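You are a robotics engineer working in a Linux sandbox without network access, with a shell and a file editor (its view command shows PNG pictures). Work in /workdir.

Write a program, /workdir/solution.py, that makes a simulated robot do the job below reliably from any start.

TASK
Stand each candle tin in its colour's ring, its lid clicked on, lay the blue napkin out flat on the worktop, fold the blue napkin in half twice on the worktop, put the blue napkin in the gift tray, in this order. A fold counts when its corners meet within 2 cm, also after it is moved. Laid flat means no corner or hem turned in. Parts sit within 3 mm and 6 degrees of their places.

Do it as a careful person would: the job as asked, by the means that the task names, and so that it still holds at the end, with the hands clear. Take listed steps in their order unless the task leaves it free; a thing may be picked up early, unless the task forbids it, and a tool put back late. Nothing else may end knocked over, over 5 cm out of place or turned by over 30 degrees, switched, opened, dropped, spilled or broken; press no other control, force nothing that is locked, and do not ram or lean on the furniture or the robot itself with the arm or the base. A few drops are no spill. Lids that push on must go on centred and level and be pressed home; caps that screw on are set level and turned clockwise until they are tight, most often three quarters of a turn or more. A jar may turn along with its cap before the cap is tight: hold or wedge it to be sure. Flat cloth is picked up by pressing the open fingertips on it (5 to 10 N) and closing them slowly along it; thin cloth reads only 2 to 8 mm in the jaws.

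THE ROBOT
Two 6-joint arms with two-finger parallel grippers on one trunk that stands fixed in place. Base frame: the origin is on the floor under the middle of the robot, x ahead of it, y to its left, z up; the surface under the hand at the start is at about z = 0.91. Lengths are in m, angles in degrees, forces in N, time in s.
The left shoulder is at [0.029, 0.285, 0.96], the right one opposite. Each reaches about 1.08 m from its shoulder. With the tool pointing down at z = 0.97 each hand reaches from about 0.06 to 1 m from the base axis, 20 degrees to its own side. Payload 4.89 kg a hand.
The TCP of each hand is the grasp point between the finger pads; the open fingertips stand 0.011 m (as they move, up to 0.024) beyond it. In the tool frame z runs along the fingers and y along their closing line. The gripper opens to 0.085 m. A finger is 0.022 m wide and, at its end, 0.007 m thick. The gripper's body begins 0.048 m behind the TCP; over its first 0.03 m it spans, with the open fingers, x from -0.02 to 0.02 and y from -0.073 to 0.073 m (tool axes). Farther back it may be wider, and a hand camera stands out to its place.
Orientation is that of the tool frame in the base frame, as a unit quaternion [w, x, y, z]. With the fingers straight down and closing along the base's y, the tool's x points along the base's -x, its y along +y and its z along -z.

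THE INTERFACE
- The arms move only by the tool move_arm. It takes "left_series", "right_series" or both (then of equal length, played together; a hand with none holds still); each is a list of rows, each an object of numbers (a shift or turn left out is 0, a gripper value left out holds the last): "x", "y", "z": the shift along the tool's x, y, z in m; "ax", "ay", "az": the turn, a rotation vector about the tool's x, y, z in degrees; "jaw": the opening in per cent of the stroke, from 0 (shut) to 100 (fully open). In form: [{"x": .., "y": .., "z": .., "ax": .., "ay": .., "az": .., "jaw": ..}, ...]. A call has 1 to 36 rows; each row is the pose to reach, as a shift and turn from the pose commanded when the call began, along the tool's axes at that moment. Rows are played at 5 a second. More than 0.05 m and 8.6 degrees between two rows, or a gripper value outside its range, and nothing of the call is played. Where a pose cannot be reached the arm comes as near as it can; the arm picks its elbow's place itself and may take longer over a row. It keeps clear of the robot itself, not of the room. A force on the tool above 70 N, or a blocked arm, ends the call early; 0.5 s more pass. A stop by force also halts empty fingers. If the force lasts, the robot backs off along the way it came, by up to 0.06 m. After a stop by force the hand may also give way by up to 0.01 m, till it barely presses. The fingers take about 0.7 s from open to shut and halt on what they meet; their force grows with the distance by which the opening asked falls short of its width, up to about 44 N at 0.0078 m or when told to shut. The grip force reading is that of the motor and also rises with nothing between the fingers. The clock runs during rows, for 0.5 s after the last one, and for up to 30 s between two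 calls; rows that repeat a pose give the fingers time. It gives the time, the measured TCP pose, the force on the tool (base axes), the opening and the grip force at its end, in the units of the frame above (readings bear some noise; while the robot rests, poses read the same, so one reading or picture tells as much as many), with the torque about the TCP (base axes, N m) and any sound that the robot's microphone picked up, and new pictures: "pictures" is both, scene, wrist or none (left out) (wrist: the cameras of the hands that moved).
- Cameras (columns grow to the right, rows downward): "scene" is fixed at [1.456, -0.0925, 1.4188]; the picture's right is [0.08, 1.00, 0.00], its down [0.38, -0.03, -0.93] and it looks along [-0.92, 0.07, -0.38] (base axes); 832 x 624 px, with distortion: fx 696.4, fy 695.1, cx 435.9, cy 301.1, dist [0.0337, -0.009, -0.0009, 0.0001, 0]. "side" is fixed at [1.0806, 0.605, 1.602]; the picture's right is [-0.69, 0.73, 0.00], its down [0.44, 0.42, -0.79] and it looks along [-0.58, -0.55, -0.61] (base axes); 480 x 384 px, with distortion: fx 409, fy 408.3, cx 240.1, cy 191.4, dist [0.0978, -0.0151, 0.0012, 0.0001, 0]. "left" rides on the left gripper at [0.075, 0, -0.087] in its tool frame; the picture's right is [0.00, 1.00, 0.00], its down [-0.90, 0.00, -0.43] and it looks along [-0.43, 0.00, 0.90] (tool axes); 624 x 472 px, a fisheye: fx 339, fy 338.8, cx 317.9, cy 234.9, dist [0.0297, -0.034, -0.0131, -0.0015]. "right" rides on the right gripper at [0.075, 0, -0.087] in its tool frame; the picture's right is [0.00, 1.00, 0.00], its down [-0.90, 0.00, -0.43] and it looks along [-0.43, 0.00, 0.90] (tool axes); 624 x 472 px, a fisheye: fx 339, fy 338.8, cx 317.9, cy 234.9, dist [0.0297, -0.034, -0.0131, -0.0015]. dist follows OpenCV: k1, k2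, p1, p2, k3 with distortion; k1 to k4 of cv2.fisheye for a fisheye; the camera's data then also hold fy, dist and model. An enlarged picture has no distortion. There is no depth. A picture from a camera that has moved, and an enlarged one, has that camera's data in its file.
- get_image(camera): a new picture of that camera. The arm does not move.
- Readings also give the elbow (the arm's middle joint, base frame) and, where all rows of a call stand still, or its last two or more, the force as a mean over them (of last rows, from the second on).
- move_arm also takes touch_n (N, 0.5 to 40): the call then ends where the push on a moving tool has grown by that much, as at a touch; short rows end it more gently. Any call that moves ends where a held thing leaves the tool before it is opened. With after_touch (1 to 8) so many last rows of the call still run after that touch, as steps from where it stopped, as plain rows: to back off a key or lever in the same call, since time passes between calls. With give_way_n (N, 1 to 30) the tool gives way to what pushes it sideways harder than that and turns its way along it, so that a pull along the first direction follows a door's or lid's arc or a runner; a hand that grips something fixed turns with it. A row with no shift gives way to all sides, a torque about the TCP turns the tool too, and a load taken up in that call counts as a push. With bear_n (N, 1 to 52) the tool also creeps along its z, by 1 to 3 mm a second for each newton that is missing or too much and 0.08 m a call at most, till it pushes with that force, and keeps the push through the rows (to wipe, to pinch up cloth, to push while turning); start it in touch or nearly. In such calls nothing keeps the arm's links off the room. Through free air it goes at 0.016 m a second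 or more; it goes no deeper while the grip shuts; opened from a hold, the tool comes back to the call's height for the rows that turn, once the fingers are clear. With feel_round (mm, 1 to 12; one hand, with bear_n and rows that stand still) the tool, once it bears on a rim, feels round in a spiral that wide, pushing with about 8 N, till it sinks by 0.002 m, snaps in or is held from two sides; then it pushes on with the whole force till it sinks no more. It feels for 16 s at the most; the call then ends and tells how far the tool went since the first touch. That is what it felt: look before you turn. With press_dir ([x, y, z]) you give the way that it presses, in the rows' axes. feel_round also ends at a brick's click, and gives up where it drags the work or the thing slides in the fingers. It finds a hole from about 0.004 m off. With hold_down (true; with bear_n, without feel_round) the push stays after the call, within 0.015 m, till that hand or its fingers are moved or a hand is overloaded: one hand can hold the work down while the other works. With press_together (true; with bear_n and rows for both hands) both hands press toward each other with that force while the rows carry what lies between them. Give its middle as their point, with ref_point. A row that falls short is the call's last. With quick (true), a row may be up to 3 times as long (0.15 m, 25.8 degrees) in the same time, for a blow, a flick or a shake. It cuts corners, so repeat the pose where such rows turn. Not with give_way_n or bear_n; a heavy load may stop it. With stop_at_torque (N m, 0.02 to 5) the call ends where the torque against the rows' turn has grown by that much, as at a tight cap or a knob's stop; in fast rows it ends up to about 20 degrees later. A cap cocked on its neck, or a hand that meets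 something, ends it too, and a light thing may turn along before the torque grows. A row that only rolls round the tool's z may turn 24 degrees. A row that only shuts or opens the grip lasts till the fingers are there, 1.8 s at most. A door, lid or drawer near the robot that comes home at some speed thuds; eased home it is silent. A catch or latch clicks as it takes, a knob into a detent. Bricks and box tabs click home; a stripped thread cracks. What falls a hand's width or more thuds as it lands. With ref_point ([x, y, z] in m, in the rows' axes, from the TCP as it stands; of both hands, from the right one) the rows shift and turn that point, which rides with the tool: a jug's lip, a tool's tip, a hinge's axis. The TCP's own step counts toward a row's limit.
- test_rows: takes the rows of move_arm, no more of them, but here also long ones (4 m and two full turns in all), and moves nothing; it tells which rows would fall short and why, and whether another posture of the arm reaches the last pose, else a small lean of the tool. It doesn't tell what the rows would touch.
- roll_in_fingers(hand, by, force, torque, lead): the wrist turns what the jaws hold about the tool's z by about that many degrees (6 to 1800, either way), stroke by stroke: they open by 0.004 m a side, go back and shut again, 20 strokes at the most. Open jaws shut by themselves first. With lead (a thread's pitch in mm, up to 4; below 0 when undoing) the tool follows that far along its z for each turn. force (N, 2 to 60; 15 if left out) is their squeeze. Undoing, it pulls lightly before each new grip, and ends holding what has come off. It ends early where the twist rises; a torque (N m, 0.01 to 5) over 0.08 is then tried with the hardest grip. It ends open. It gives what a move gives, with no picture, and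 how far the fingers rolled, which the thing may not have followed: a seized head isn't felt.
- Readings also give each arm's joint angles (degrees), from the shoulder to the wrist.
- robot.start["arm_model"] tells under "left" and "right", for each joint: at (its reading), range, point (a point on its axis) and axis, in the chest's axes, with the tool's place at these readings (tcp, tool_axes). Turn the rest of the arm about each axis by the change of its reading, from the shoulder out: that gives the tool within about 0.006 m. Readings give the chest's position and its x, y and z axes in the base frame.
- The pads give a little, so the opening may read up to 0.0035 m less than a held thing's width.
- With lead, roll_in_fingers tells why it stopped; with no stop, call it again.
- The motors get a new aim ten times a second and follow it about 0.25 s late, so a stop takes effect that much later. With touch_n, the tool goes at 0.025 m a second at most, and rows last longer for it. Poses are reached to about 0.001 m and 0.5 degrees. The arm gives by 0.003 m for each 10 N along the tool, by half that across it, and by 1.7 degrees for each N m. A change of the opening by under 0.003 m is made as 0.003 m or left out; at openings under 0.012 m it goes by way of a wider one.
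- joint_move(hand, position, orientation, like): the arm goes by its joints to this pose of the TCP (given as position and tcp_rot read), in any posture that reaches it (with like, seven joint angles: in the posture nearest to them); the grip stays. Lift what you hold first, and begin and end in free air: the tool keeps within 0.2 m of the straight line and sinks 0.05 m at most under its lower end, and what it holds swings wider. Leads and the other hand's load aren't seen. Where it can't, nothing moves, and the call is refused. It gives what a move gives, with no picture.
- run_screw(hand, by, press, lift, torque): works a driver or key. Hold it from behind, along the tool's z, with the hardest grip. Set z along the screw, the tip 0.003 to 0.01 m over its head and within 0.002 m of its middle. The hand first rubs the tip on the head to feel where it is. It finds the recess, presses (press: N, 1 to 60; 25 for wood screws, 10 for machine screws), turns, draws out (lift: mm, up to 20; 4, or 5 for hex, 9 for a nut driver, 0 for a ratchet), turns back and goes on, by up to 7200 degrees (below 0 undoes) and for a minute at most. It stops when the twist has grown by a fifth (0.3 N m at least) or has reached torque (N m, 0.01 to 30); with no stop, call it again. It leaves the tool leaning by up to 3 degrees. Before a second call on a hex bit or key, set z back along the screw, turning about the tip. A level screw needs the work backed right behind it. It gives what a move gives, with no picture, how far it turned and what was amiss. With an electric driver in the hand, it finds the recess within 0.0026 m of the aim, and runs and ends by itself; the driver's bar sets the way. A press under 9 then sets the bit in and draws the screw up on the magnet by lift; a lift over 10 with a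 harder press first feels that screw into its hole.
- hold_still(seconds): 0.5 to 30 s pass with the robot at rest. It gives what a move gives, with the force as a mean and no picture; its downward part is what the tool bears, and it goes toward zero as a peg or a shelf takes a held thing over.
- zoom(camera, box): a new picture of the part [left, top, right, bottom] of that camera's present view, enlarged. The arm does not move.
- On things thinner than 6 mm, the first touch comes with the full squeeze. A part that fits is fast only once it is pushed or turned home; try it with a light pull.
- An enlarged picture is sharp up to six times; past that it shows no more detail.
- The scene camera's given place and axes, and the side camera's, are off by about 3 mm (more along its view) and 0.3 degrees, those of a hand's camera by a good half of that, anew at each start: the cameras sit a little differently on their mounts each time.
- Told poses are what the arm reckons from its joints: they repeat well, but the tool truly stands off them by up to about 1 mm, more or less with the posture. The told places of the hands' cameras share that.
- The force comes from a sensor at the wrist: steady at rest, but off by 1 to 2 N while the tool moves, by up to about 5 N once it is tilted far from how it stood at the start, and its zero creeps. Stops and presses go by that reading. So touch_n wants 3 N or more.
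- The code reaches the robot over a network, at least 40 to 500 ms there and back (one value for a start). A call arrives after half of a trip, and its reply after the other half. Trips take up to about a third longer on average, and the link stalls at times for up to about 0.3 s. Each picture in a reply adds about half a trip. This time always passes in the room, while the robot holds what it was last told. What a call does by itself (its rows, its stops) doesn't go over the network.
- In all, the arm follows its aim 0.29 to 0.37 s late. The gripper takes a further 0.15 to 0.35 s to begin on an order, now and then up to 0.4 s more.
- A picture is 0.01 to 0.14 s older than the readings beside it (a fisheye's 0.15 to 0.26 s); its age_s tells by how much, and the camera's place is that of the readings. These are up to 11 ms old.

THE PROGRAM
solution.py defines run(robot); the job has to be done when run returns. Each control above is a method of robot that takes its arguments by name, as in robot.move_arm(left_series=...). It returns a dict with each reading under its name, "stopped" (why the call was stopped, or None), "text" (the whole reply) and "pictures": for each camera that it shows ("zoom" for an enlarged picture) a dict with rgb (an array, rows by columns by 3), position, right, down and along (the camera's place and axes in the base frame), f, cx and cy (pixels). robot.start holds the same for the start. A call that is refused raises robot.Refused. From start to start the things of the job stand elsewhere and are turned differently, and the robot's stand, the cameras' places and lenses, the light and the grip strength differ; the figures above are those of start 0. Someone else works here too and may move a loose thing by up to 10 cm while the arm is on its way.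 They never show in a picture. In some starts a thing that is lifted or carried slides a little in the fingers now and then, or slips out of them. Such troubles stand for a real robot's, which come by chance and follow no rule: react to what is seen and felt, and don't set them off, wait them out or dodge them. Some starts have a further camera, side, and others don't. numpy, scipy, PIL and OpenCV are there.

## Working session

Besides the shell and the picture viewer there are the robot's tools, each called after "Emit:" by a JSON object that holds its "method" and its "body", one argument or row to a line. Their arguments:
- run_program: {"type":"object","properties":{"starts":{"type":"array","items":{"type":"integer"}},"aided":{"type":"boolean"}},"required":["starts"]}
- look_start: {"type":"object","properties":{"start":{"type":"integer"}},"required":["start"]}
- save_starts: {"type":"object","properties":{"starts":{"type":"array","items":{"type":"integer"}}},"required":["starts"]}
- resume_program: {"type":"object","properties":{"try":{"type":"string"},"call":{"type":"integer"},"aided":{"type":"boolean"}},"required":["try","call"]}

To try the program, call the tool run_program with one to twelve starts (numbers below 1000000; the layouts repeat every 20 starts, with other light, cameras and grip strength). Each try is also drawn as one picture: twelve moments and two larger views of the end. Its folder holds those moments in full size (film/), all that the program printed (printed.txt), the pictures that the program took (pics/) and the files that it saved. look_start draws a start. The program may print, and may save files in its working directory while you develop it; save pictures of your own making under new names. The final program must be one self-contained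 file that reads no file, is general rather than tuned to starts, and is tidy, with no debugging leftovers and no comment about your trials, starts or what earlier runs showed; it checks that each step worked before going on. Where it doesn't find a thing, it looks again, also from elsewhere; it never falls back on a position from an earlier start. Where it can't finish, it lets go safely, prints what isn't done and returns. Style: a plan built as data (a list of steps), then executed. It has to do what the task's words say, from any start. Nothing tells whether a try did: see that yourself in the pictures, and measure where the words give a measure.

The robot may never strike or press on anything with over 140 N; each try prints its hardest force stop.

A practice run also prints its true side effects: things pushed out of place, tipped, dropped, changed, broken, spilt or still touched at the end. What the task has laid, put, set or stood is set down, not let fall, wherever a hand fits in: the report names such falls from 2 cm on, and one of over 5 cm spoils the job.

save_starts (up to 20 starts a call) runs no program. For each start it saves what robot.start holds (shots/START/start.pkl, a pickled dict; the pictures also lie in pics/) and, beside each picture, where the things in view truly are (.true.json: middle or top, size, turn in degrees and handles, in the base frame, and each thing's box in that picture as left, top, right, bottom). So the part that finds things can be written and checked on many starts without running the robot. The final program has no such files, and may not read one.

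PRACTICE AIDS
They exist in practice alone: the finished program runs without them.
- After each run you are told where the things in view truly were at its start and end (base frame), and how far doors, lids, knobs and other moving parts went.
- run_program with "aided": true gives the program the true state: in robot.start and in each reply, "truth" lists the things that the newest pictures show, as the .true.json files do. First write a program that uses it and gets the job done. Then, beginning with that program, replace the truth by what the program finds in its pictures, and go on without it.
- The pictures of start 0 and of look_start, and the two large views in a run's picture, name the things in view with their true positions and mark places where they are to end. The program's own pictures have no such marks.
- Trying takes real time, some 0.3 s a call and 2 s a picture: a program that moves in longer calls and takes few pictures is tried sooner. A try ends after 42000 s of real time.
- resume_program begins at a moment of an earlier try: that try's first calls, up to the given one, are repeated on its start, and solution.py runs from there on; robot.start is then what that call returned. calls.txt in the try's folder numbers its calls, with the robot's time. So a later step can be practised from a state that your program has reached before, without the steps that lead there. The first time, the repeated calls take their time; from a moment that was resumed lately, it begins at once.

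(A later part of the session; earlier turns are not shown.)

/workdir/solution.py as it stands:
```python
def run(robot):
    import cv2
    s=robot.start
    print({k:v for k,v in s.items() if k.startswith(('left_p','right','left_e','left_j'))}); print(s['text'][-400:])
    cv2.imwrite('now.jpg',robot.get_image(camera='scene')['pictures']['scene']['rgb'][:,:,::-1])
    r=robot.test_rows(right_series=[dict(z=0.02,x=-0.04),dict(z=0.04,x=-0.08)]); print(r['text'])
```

```bash
cd /workdir && cp dev/final_028.py.txt solution.py && wc -l solution.py src/*.py && cat mkfinal.sh mk.sh && diff -r dev/src028 src | head -500
```

```text
  1371 solution.py
    62 src/a_head.py
   101 src/b_see.py
   241 src/c_find.py
   212 src/d_arms.py
   145 src/e_bench.py
   241 src/f_tins.py
   421 src/g_napkin.py
    51 src/z_run.py
  2845 total
cat src/[a-g]_*.py src/z_run.py | grep -v '^ *\(LOG\|LOGCLOTH\|FAIL\|SNAP\|WRIST\)(' > solution.py && python -c "import solution" && python -m pyflakes solution.py 2>/dev/null; wc -l solution.py
cat src/[a-g]_*.py src/z_run.py dev/hook.py $@ > solution.py && python -c "import solution"
diff -r dev/src028/c_find.py src/c_find.py
46a47,77
> def find_tipped(pic, centre, half, colour, step):
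>     """A tin of this colour on its side, told by the oblong of its label: the label's middle,
>     and the way to the open end, which has a band of bare metal. None if there is no such tin."""
>     view = TopView(pic, centre, half, TABLE + 0.045, step)
>     tone = np.log(view.rgb + 20)
>     shade = tone[..., ::2] - tone[..., 1:2]
>     strength = ndimage.median_filter(shade @ unit(COLOURS[colour]), round(0.014 / step))  # without rings and lettering
>     n = round(0.035 / step)
>     offsets = step * np.stack(np.mgrid[-n:n + 1, -n:n + 1], -1)
> 
>     def mean(angle, middle, size):
>         inside = np.all(np.abs(turned(offsets, -angle) - middle) < np.divide(size, 2), -1)
>         return cv2.filter2D(strength, -1, inside / inside.sum())
> 
>     def contrast(angle):
>         around = [mean(angle, (0.014 * way, 0), (0.006, 0.04)) for way in (-1, 1)]
>         around += [mean(angle, (0, 0.027 * way), (0.018, 0.006)) for way in (-1, 1)]
>         return (mean(angle, (0, 0), (0.019, 0.044)) - np.max(around, 0)) * view.seen
> 
>     scores = np.array([contrast(angle) for angle in range(0, 180, 5)])
>     k, i, j = np.unravel_index(scores.argmax(), scores.shape)
> 
>     def gleam(angle):
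>         """How much the brightness changes round the tin, just beside the label."""
>         band = view.xy[i, j] + turned(np.stack(np.mgrid[0.014:0.02:0.001, -0.02:0.02:0.001], -1), angle)
>         return view.value(tone.mean(-1), band).mean(0).std()
> 
>     LOG('  tipped', np.round(view.xy[i, j], 3), 5 * k, round(scores.max(), 2), round(gleam(5 * k), 2), round(gleam(5 * k + 180), 2))
>     return (view.xy[i, j], turned([1, 0], max(5 * k, 5 * k + 180, key=gleam))) if scores.max() > 0.12 else None
> 
> 
diff -r dev/src028/e_bench.py src/e_bench.py
19,20c19,20
<         self.strayed = False  # whether one was lost on its way to the tray
<         self.unseated = None  # one that was left over its place without being found to sit there
---
>         self.last_held = None  # the hand and the place at which the one now being dealt with was last held
>         self.next_up = None  # one that was left at a known spot and is to be taken from there
63a64,75
>     def look_over(self, hand, xy):
>         """Notes where the loose things round xy are, and gives the picture."""
>         pic = self.look_down(hand, xy, 0.43)
>         for disc in filter(self.is_loose, find_discs(pic, xy, (0.25, 0.36))):
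>             if all(apart(disc.seen, other.seen) > 0.035 for other in self.discs):
>                 self.discs.append(disc)
>         view = TopView(pic, (self.edge + 0.17, self.middle), 0.3, TABLE + 0.015, 0.002)
>         cloth = outline(view, blue(view))
>         if cloth is not None and abs(cloth[:, 1].mean() - xy[1]) < 0.4:
>             self.napkin = cloth[::3]
>         return pic
> 
69,80c81,83
<         if self.strayed:
<             places.insert(0, places.pop(1))
<         self.discs, self.strayed = [], False
<         for hand, xy in places:
<             pic = self.look_down(hand, xy, 0.43)
<             for disc in filter(self.is_loose, find_discs(pic, xy, (0.25, 0.36))):
<                 if all(apart(disc.seen, other.seen) > 0.035 for other in self.discs):
<                     self.discs.append(disc)
<             view = TopView(pic, (x, y), 0.3, TABLE + 0.015, 0.002)
<             cloth = outline(view, blue(view))
<             if cloth is not None and abs(cloth[:, 1].mean() - xy[1]) < 0.4:
<                 self.napkin = cloth[::3]
---
>         self.discs = []
>         for hand, xy in [self.last_held] + places if self.last_held else places:
>             self.look_over(hand, xy)
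diff -r dev/src028/f_tins.py src/f_tins.py
6a7,8
> TIPPED = 25  # splay of a hand that grips a tin lying on its side
> 
70c72,75
<     arms.go({hold.hand: [raised(start, z), raised(goal, z), goal]}, rest=1)
---
>     try:
>         arms.go({hold.hand: [raised(start, z), raised(goal, z), goal]}, rest=1)
>     finally:
>         bench.last_held = hold.hand, arms.aim[hold.hand][:2]
75,77c80,82
< def let_go(arms, hold):
<     arms.grip([hold.hand], 2 * hold.shape.radius + 0.012)
<     arms.go({hold.hand: raised(arms.aim[hold.hand], SAFE)})
---
> def let_go(arms, hand, shape):
>     arms.grip([hand], 2 * shape.radius + 0.012)
>     arms.go({hand: raised(arms.aim[hand], SAFE)})
85c90,98
<     let_go(bench.arms, hold)
---
>     let_go(bench.arms, hold.hand, hold.shape)
> 
> 
> def shared_spots(bench, step):
>     """Spots on the worktop that both hands reach."""
>     return np.array([(x, y) for x in np.arange(bench.edge + 0.06, bench.edge + 0.36, step)
>                      for y in np.arange(bench.middle - 0.3, bench.middle + 0.25, step)
>                      if (y > bench.middle - 0.17 or x < bench.edge + 0.2)
>                      and all(reaches(hand, pose((x, y, SAFE)), spare=0.02) for hand in HANDS)])
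89,93c102,103
<     """A free spot on the worktop that both hands reach, as far toward the tray as may be."""
<     spots = np.array([(x, y) for x in np.arange(bench.edge + 0.06, bench.edge + 0.36, 0.015)
<                       for y in np.arange(bench.middle - 0.3, bench.middle + 0.25, 0.015)
<                       if (y > bench.middle - 0.17 or x < bench.edge + 0.2)
<                       and all(reaches(hand, pose((x, y, SAFE)), spare=0.02) for hand in HANDS)])
---
>     """A free spot that both hands reach, as far toward the tray as may be."""
>     spots = shared_spots(bench, 0.015)
96a107,147
> def stand_up(bench, hand):
>     """Gives the tin that lies in the hand a quarter turn, and stands it where there is room for the flat hand behind it."""
>     arms, here, choices = bench.arms, bench.arms.aim[hand], []
>     for xy, turn in itertools.product(shared_spots(bench, 0.03), (-140, -110, 110, 140)):
>         yaw = heading(xy - shoulder(hand)) + turn
>         goal = by_tips(at(xy + turned([-0.007, 0], yaw), TABLE + 0.017), 2 * TIN.radius, yaw, splay=TIPPED - 90)
>         room = bench.room(xy + turned([[run, 0] for run in np.arange(0, 0.21, 0.04)], yaw)).min()
>         if reaches(hand, goal, shifted(goal, z=0.1), spare=0.02):
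>             choices.append((min(room, 0.06) - 0.02 * apart(xy, here) - 0.02 * xy[0], xy, goal))
>     _, xy, goal = max(choices, key=lambda choice: choice[0])
>     LOG('stand up', np.round(xy, 3), np.round(goal, 3), round(_, 3))
>     arms.go({hand: [within_reach(hand, raised(here, SAFE + 0.03)), raised(goal, SAFE + 0.03), shifted(goal, z=0.02)]}, step=0.03)
>     arms.move({hand: shifted(goal, z=-0.008)}, step=0.005, touch_n=3)
>     let_go(arms, hand, TIN)
>     bench.next_up = disc_at(xy)
> 
> 
> def right_if_tipped(bench, colour):
>     """Looks whether the tin lies on its side near where it was last held and, if so, stands it up."""
>     arms, (hand, xy), opening = bench.arms, bench.last_held, 2 * TIN.radius + 0.014
>     found = find_tipped(bench.look_over(hand, xy), xy, 0.2, colour, 0.002)
>     if not found or not bench.is_loose(disc_at(found[0])):
>         return
>     bench.travel(hand, within_reach(hand, bench.eyes.over(hand, found[0], SAFE + 0.05, 90 * SIDE[hand])))
>     found = find_tipped(bench.eyes.close_up(hand, at(found[0], TABLE + 0.045), 0.07), found[0], 0.05, colour, 0.001)
>     if not found:
>         return
>     xy, mouth = found
>     swing = heading(xy - shoulder(hand))
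>     yaw = swing + np.clip((heading(mouth) - swing) % 360 - 180, -165, 165)
>     goal = by_tips(at(xy + 0.005 * mouth, TABLE + 0.017), 2 * TIN.radius, yaw, splay=TIPPED)
>     bench.travel(hand, raised(goal, SAFE), width=opening)
>     arms.move({hand: goal}, step=0.01, touch_n=5)
>     arms.grip([hand], 2 * TIN.radius - 0.01, rows=4)
>     if holds(arms, hand, TIN):
>         bench.discs = [disc for disc in bench.discs if apart(disc.seen, xy) > 0.04]
>         stand_up(bench, hand)
>     else:
>         let_go(arms, hand, TIN)
> 
> 
99c150
<     disc, bench.unseated = bench.unseated or wanted(bench.discs) or bench.survey_discs(wanted), None
---
>     disc, bench.next_up = bench.next_up or wanted(bench.discs) or bench.survey_discs(wanted), None
105,108c156
<     bench.strayed = disc.seen[1] > bench.middle
<     hold = pick(bench, 'left', disc, shape)
<     bench.strayed = True
<     return hold
---
>     return pick(bench, 'left', disc, shape)
130c178
<         bench.unseated = disc_at(target)
---
>         bench.next_up = disc_at(target)
142c190
<     bench.unseated = None
---
>     bench.next_up = None
164a213,214
>     if bench.last_held and not bench.next_up:
>         right_if_tipped(bench, colour)
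168c218
<     let_go(bench.arms, hold)
---
>     let_go(bench.arms, 'left', TIN)
170c220
<     bench.filled[slot], bench.strayed, bench.unseated = True, False, None
---
>     bench.filled[slot], bench.last_held, bench.next_up = True, None, None
180c230
<     let_go(arms, hold)
---
>     let_go(arms, 'left', LID)
191c241
<     bench.strayed, bench.unseated = False, None
---
>     bench.last_held = bench.next_up = None
```

```bash
cd /workdir && cat src/a_head.py src/b_see.py src/c_find.py
```

```text
"""Pack the gift tray: tins into their rings, lids on, napkin flattened, folded twice and put in."""
import itertools
from collections import namedtuple

import cv2
import numpy as np
from scipy import ndimage, optimize
from scipy.spatial.transform import Rotation

TABLE = 0.91
HANDS = ('left', 'right')
SIDE = {'left': 1, 'right': -1}

# A round thing: its height, its outer radius, and its visible edges as (radius, depth under its top).
Shape = namedtuple('Shape', 'height radius edges')
TIN = Shape(0.034, 0.025, ((0.0241, 0.0), (0.0250, 0.0)))
LID = Shape(0.012, 0.028, ((0.0261, 0.0), (0.0275, 0.0013)))
RING = Shape(0.008, 0.030, ((0.0298, 0.0), (0.0272, 0.0), (0.0259, 0.008)))
COLOURS = {'teal': (-0.6, 0.0), 'orange': (0.2, -0.8), 'purple': (0.2, 0.6), 'pink': (0.2, 0.1)}  # as tints
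NAPKIN = 0.29  # its side
STRIPE = 0.007  # width of its white stripes; one of them runs along an edge

# The gift tray, from the middle of its four rings.
SLOTS = np.array([[-0.048, -0.037], [-0.048, 0.037], [0.048, -0.037], [0.048, 0.037]])
NAPKIN_BED = np.array([0.0, -0.173])
TRAY_HALF = 0.103
TRAY_FLOOR = TABLE + 0.005
RING_TOP = TRAY_FLOOR + RING.height
TIN_TOP = TRAY_FLOOR + TIN.height
LID_TOP = TIN_TOP + 0.002


class Trouble(Exception):
    """A step did not work out."""


class Rumpled(Trouble):
    """The napkin is out of shape and has to be laid flat again."""


def unit(v):
    v = np.asarray(v, float)
    return v / np.linalg.norm(v)


def apart(a, b):
    """Distance on the worktop."""
    return float(np.hypot(a[0] - b[0], a[1] - b[1]))


def at(xy, z):
    return np.array([xy[0], xy[1], z], float)


def heading(v):
    return float(np.degrees(np.arctan2(v[1], v[0])))


def turned(v, degrees):
    c, s = np.cos(np.radians(degrees)), np.sin(np.radians(degrees))
    return np.asarray(v, float) @ np.array([[c, s], [-s, c]])


# ---------------------------------------------------------------- pictures

def project(pic, points):
    """Pixel coordinates of base-frame points."""
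    d = np.asarray(points, float) - pic['position']
    x, y, z = d @ pic['right'], d @ pic['down'], d @ pic['along']
    if pic.get('model') == 'fisheye':
        k, r = pic['dist'], np.maximum(np.hypot(x, y), 1e-9)
        t = np.minimum(np.arctan2(r, z), 1.25)
        scale = t * (1 + k[0] * t ** 2 + k[1] * t ** 4 + k[2] * t ** 6 + k[3] * t ** 8) / r
    else:
        scale = 1 / np.maximum(z, 1e-6)
    return np.stack([pic['f'] * x * scale + pic['cx'], pic.get('fy', pic['f']) * y * scale + pic['cy']], -1)


def sample(pic, image, points):
    """Values of an image of this picture's size at a two-dimensional array of base-frame points."""
    uv = project(pic, points).astype(np.float32)
    return cv2.remap(image, uv[..., 0], uv[..., 1], cv2.INTER_LINEAR, borderMode=cv2.BORDER_REPLICATE)


class TopView:
    """A picture redrawn on a level plane; rows run along x and columns along y."""

    def __init__(self, pic, centre, half, z, step=0.001):
        self.step = step
        self.origin = np.asarray(centre[:2], float) - half
        n = np.round(2 * np.broadcast_to(half, 2) / step).astype(int) + 1
        self.xy = self.origin + step * np.stack(np.mgrid[:n[0], :n[1]], -1)
        points = np.dstack([self.xy, np.full(n, z)])
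        self.rgb = sample(pic, pic['rgb'], points).astype(np.float32)
        uv = project(pic, points)
        size = np.array(pic['rgb'].shape[1::-1])
        self.seen = np.all((uv > 1) & (uv < size - 2), -1)

    def pixel(self, xy):
        return (np.asarray(xy, float) - self.origin) / self.step

    def value(self, image, xy):
        return ndimage.map_coordinates(image, np.moveaxis(self.pixel(xy), -1, 0), order=1, mode='nearest')

    def roundness(self, radius):
        """For each pixel, how much of a circle of this radius about it lies along an edge (0 to 1)."""
        tone = cv2.GaussianBlur(np.log(self.rgb + 20), (0, 0), 0.001 / self.step)
        gx, gy = (g * (0.001 / self.step) for g in np.gradient(tone, axis=(0, 1)))
        xx, xy, yy = (gx * gx).sum(-1), (gx * gy).sum(-1), (gy * gy).sum(-1)
        weight = self.seen / (xx + yy + 0.025 ** 2)
        total = np.zeros(xx.shape, np.float32)
        angles = np.linspace(0, 2 * np.pi, 36, endpoint=False)
        for a in angles:
            along = ((xx - yy) * np.cos(2 * a) + 2 * xy * np.sin(2 * a)) * weight
            shift = np.float32([[1, 0, -radius * np.sin(a) / self.step], [0, 1, -radius * np.cos(a) / self.step]])
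            total += cv2.warpAffine(along.astype(np.float32), shift, total.shape[::-1])
        return total / len(angles)

    def colours(self, xy, inner, outer):
        r = np.linalg.norm(self.xy - xy[:2], axis=-1)
        return self.rgb[(r >= inner) & (r <= outer)]


def fit_circle(pic, guess, shape, reach=0.007, depth=0.008, hinge=None):
    """Fit a round thing near the guess. Gives the middle of its top (the height follows from its size),
    its tilt about the hinge axis in degrees, and how clearly it stands out (0 to 1)."""
    angles = np.linspace(0, 2 * np.pi, 72, endpoint=False)
    spokes = np.stack([np.cos(angles), np.sin(angles), 0 * angles], -1)
    rim = np.concatenate([spokes * r - [0, 0, drop] for r, drop in shape.edges])
    out = np.tile(spokes, (len(shape.edges), 1))
    ray = guess - pic['position']
    axes = np.array([[1, 0, 0], [0, 1, 0], ray / ray[2]])
    tone = np.log(pic['rgb'].astype(np.float32) + 20)

    def scorer(width):
        soft = cv2.GaussianBlur(tone, (0, 0), max(0.7 * width * pic['f'] / np.linalg.norm(ray), 0.5))

        def score(shifts, tilt=0.0):
            lean = Rotation.identity() if hinge is None else Rotation.from_rotvec(hinge * tilt, degrees=True)
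            points = (guess + np.atleast_2d(shifts) @ axes)[:, None] + lean.apply(rim)
            jump = sample(pic, soft, points + out * width) - sample(pic, soft, points - out * width)
            jump = np.linalg.norm(jump, axis=-1)
            return (jump / (jump + 0.15)).mean(-1)
        return score

    def grid(side, high, step):
        xy, z = np.arange(-side, side + 1e-9, step), np.arange(-high, high + 1e-9, 3 * step)
        return np.array(list(itertools.product(xy, xy, z)))

    coarse, fine = scorer(0.0007), scorer(0.00025)
    wide, close = grid(reach, depth, 0.0007), grid(0.001, 0.006, 0.00025)
    fits = []
    for tilt in (0,) if hinge is None else range(-12, 13, 3):
        shifts = wide[np.argmax(coarse(wide, tilt))] + close
        first = np.append(shifts[np.argmax(fine(shifts, tilt))] * 1000, tilt)
        simplex = first + np.vstack([np.zeros(4), np.diag([0.2, 0.2, 0.6, 1.0])])
        fits.append(optimize.minimize(lambda v: -fine(v[:3] / 1000, v[3])[0], first, method='Nelder-Mead',
                                      options=dict(initial_simplex=simplex, xatol=0.05, fatol=1e-4)))
    best = min(fits, key=lambda fit: fit.fun)
    shift, tilt = best.x[:3] / 1000, 0.0 if hinge is None else best.x[3]
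    beside = np.median(fine(shift + 0.0035 * spokes[::6], tilt))
    return guess + shift @ axes, tilt, float(1 - beside / max(-best.fun, 1e-6))


# ---------------------------------------------------------------- finding things

def tint(pixels):
    """Log ratios red/green and blue/green: they do not depend on how bright the light is."""
    r, g, b = np.median(pixels, 0) + 1
    return np.log([r / g, b / g])


def colour_of(shade):
    """Name of a tint; bare metal counts as pale."""
    red, blue = shade
    tests = {'teal': red < -0.12, 'purple': blue > 0.18, 'orange': blue < -0.5, 'pink': red + 0.6 * blue > 0.09}
    return next((colour for colour, fits in tests.items() if fits), 'pale')


def find_discs(pic, centre, half):
    """The tins and lids in view, each placed as it would be at the height of a tin and of a lid."""
    z = TABLE + (TIN.height + LID.height) / 2
    view = TopView(pic, centre, half, z)
    score = np.maximum(view.roundness(0.025), view.roundness(0.0265))
    grey = np.log(view.rgb.mean(-1) + 20)
    pattern = np.abs(cv2.GaussianBlur(grey, (0, 0), 1.5) - cv2.GaussianBlur(grey, (0, 0), 4))
    discs = []
    for i, j in sorted(np.argwhere((score > 0.5) & (score == ndimage.maximum_filter(score, 9))),
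                       key=lambda ij: -score[tuple(ij)]):
        xy = view.xy[i, j]
        plain = np.median(pattern[np.linalg.norm(view.xy - xy, axis=-1) < 0.016]) < 0.02
        if plain and all(apart(xy, other.seen) > 0.04 for other in discs):
            discs.append(Disc(at(xy, z), pic['position'], tint(view.colours(xy, 0.005, 0.018))))
    return discs


class Disc(namedtuple('Disc', 'seen eye shade')):
    """A round top along the line of sight from the eye through the point where it was seen."""

    def top(self, z):
        """Where it is if it is at this height."""
        ray = self.seen - self.eye
        return self.eye + ray * (z - self.eye[2]) / ray[2]


def disc_at(xy):
    return Disc(at(xy, TABLE), at(xy, TABLE + 1), None)


def find_tipped(pic, centre, half, colour, step):
    """A tin of this colour on its side, told by the oblong of its label: the label's middle,
    and the way to the open end, which has a band of bare metal. None if there is no such tin."""
    view = TopView(pic, centre, half, TABLE + 0.045, step)
    tone = np.log(view.rgb + 20)
    shade = tone[..., ::2] - tone[..., 1:2]
    strength = ndimage.median_filter(shade @ unit(COLOURS[colour]), round(0.014 / step))  # without rings and lettering
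    n = round(0.035 / step)
    offsets = step * np.stack(np.mgrid[-n:n + 1, -n:n + 1], -1)

    def mean(angle, middle, size):
        inside = np.all(np.abs(turned(offsets, -angle) - middle) < np.divide(size, 2), -1)
        return cv2.filter2D(strength, -1, inside / inside.sum())

    def contrast(angle):
        around = [mean(angle, (0.014 * way, 0), (0.006, 0.04)) for way in (-1, 1)]
        around += [mean(angle, (0, 0.027 * way), (0.018, 0.006)) for way in (-1, 1)]
        return (mean(angle, (0, 0), (0.019, 0.044)) - np.max(around, 0)) * view.seen

    scores = np.array([contrast(angle) for angle in range(0, 180, 5)])
    k, i, j = np.unravel_index(scores.argmax(), scores.shape)

    def gleam(angle):
        """How much the brightness changes round the tin, just beside the label."""
        band = view.xy[i, j] + turned(np.stack(np.mgrid[0.014:0.02:0.001, -0.02:0.02:0.001], -1), angle)
        return view.value(tone.mean(-1), band).mean(0).std()

    LOG('  tipped', np.round(view.xy[i, j], 3), 5 * k, round(scores.max(), 2), round(gleam(5 * k), 2), round(gleam(5 * k + 180), 2))
    return (view.xy[i, j], turned([1, 0], max(5 * k, 5 * k + 180, key=gleam))) if scores.max() > 0.12 else None


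def find_slots(pic, centre, half, filled, turn):
    """Middle and turn of the pattern of four rings; filled tells which of them hold a tin."""
    views = [TopView(pic, centre, half, z) for z in (RING_TOP, TIN_TOP)]
    maps = [(views[0].roundness(0.030) + views[0].roundness(0.026)) / 2, views[1].roundness(0.026)]
    maps = [ndimage.maximum_filter(m, 3) for m in maps]
    xy, best = views[0].xy[::2, ::2], (0.0, None, None)
    for angle in turn + np.arange(-30, 31, 1.5):
        score = np.mean([views[0].value(maps[full], xy + slot) for full, slot in zip(filled, turned(SLOTS, angle))], 0)
        if score.max() > best[0]:
            best = (score.max(), xy.reshape(-1, 2)[score.argmax()], angle)
    return best[1:] if best[0] > 0.45 else None


def ring_colours(pic, places):
    """The colour of each ring, as the sharing out of the four colours that fits best."""
    shades = np.array([tint(TopView(pic, xy, 0.04, RING_TOP, 0.0005).colours(xy, 0.027, 0.0293)) for xy in places])
    return max(itertools.permutations(COLOURS), key=lambda order: np.sum(shades * [COLOURS[c] for c in order]))


def find_edge(pic, beyond):
    """x of the worktop's front edge: the longest sharp line across, short of the given point."""
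    view = TopView(pic, beyond - [0.05, 0], (0.07, 0.12), TABLE)
    tone = cv2.GaussianBlur(np.log(view.rgb + 20), (0, 0), 1)
    jump = np.median(np.linalg.norm(np.gradient(tone, axis=0), axis=-1) * view.seen, axis=1)
    lines = np.flatnonzero((jump > 0.5 * jump.max()) & (jump == ndimage.maximum_filter1d(jump, 7)))
    return view.xy[lines[-1], 0, 0]


def morphed(view, mask, operation, size):
    n = 2 * int(size / view.step / 2) + 1
    return cv2.morphologyEx(mask, operation, cv2.getStructuringElement(cv2.MORPH_ELLIPSE, (n, n)), borderValue=0)


def blue(view):
    """Mask of the napkin's blue in a top view, with the white stripes between filled in."""
    r, g, b = np.moveaxis(cv2.GaussianBlur(view.rgb, (0, 0), 0.001 / view.step), -1, 0)
    mask = (((b - r) / (b + r + 10) > 0.06) & (b > 1.02 * g) & (g > r) & view.seen).astype(np.uint8)
    patches, _ = ndimage.label(morphed(view, mask, cv2.MORPH_OPEN, 0.003))
    speck = np.bincount(patches.ravel())[patches] * view.step ** 2 < 0.008 ** 2
    return morphed(view, ((patches > 0) & ~speck).astype(np.uint8), cv2.MORPH_CLOSE, 0.015)


def outline(view, mask):
    """Anticlockwise outline of the largest patch of the mask, or None if it is too small for the napkin."""
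    contours, _ = cv2.findContours(mask, cv2.RETR_EXTERNAL, cv2.CHAIN_APPROX_NONE)
    largest = max(contours, key=cv2.contourArea, default=None)
    if largest is None or cv2.contourArea(largest) * view.step ** 2 < 0.006:
        return None
    points = view.xy[largest[:, 0, 1], largest[:, 0, 0]]
    return points if cv2.contourArea(points.astype(np.float32), True) > 0 else points[::-1]


def stripe_field(view, mask):
    """For each pixel the way that the stripes run nearby, as a complex number with twice their angle."""
    tone = cv2.GaussianBlur(np.log((view.rgb[..., 0] + 10) / (view.rgb[..., 2] + 10)), (0, 0), 0.001 / view.step)
    gx, gy = np.gradient(tone)
    inside = cv2.distanceTransform(mask, cv2.DIST_L2, 3) * view.step > 0.004
    across = (gx + 1j * gy) ** 2 * inside
    sigma = 0.008 / view.step
    return -ndimage.gaussian_filter(across, sigma) / (ndimage.gaussian_filter(np.abs(across), sigma) + 1e-12)


# A corner of the napkin, with the ways along its hem and into the cloth.
Corner = namedtuple('Corner', 'xy along inward')


def find_hem(view, mask, facing):
    """The two ends of the longest stretch of the outline that the stripes run into.
    Of two such stretches, the one facing the given way is preferred."""
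    points = outline(view, morphed(view, mask, cv2.MORPH_CLOSE, 0.06))
    arc = np.append(0, np.cumsum(np.linalg.norm(np.diff(points, axis=0), axis=1)))
    steps = np.arange(0, arc[-1], 0.002)
    line = np.interp(steps, arc, points @ [1, 1j])
    n, field = len(line), stripe_field(view, mask)

    def chord(back, on):
        way = np.roll(line, -on) - np.roll(line, back)
        return way / np.abs(way)

    def plane(z):
        return np.stack([z.real, z.imag], -1)

    inward = 1j * chord(3, 3)
    stripes = view.value(field, plane(line + 0.008 * inward))
    crossing = np.append(0, np.cumsum(np.tile((stripes * inward.conj() ** 2).real, 3))) * 0.002
    bend = np.minimum(np.angle(chord(0, 15) / chord(15, 0)), 1.7)
    first, length = np.mgrid[n:2 * n, 35:min(150, int(0.42 * n))]
    last = first + length
    beside = crossing[first] - crossing[first - 15] + crossing[last + 15] - crossing[last]
    score = crossing[last] - crossing[first] - beside + 0.03 * (bend[first % n] + bend[last % n]) + 0.0007 * length
    score += 0.25 * (1j * (line[first % n] - line[last % n]) * complex(*facing).conjugate()).real
    corners = []
    for i, way in ((first.flat[score.argmax()] % n, 1), (last.flat[score.argmax()] % n, -1)):
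        ahead, behind = chord(0, 12)[i], -chord(12, 0)[i]
        middle = ahead * np.exp(0.5j * (np.angle(behind / ahead) % (2 * np.pi)))
        near = line[np.arange(i - 6, i + 7) % n]
        tip = near[np.argmin((near / middle).real)]
        corners.append(Corner(*map(plane, (tip, middle * 1j ** (-way / 2), middle * 1j ** (way / 2)))))
    return corners


def sharp_corner(points, before, corner, after):
    """Where the two edges of the outline that run up to a corner would meet."""
    normals, offsets = [], []
    for neighbour in (before, after):
        way = unit(neighbour - corner + 1e-9)
        run, aside = (points - corner) @ way, (points - corner) @ turned(way, 90)
        edge = points[(run > 0.025) & (run < 0.08) & (np.abs(aside) < 0.025)]
        if len(edge) < 10:
            return corner
        normals.append(np.linalg.svd(edge - edge.mean(0))[2][1])
        offsets.append(normals[-1] @ edge.mean(0))
    meeting = np.linalg.lstsq(normals, offsets, rcond=None)[0]
    return meeting if apart(meeting, corner) < 0.035 else corner


class Cloth:
    """The napkin as seen from above. Its corners are in the order near left, near right, far right, far left."""

    def __init__(self, view, mask, points):
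        self.view, self.mask, self.points = view, mask, points
        box = cv2.boxPoints(cv2.minAreaRect(points.astype(np.float32) * 1000)) / 1000
        self.centre = box.mean(0).astype(float)
        self.turn = (heading(box[1] - box[0]) + 45) % 90 - 45
        signs = np.array([[-1, 1], [-1, -1], [1, -1], [1, 1]])
        rough = points[np.argmax(turned(points, -self.turn) @ signs.T, axis=0)]
        self.corners = np.array([sharp_corner(points, rough[k - 1], rough[k], rough[k - 3]) for k in range(4)])
        self.sides = np.linalg.norm(np.roll(self.corners, -1, axis=0) - self.corners, axis=1)
        self.area = cv2.contourArea(points.astype(np.float32))
        self.heart = view.xy.reshape(-1, 2)[cv2.distanceTransform(mask, cv2.DIST_L2, 3).argmax()]  # well within it
        self.blunt = np.array([apart(self.nearest(corner), corner) for corner in self.corners])
        quad = self.corners.astype(np.float32)
        self.bulge = max(abs(cv2.pointPolygonTest(quad, tuple(map(float, p)), True)) for p in points[::3])

    def nearest(self, xy):
        """The point of the outline next to xy."""
        return self.points[np.argmin(np.linalg.norm(self.points - xy, axis=1))]

    def middle_of(self, side):
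        """The middle of the side that runs from this corner to the next."""
        return self.nearest((self.corners[side] + self.corners[side - 3]) / 2)

    def whiteness(self, side):
        """How much less yellow a narrow band just outside this side is than the worktop farther out."""
        a, b = self.corners[side], self.corners[side - 3]
        out = turned(unit(b - a), -90)
        reach, along = (self.points - a) @ out, (self.points - a) @ unit(b - a) / apart(a, b)
        edge = self.points[(np.abs(reach) < 0.02) & (np.abs(along - 0.5) < 0.4)]
        tone = np.log((self.view.rgb[..., 2] + 10) / (self.view.rgb[..., 0] + 10))
        near, far = (np.median(self.view.value(tone, edge[:, None] + np.linspace(*band, 3)[:, None] * out))
                     for band in ((0.0045, 0.0065), (0.011, 0.015)))
        return near - far


def find_end(pic, guess):
    """The left corner and the turn of the end of the doubled napkin that lies near the guess, or None."""
    view = TopView(pic, guess + [0.01, 0], (0.04, 0.13), TABLE + 0.002)
    mask = blue(view)
    if mask.sum() * view.step ** 2 < 0.003:
        return None
    turn = np.degrees(np.angle(-np.sum(stripe_field(view, mask) * mask))) / 2
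    points = turned(view.xy[mask > 0], -turn)
    corner = np.percentile(points[:, 0], 1), np.percentile(points[:, 1], 99.5)
    return turned(corner, turn), turn
```

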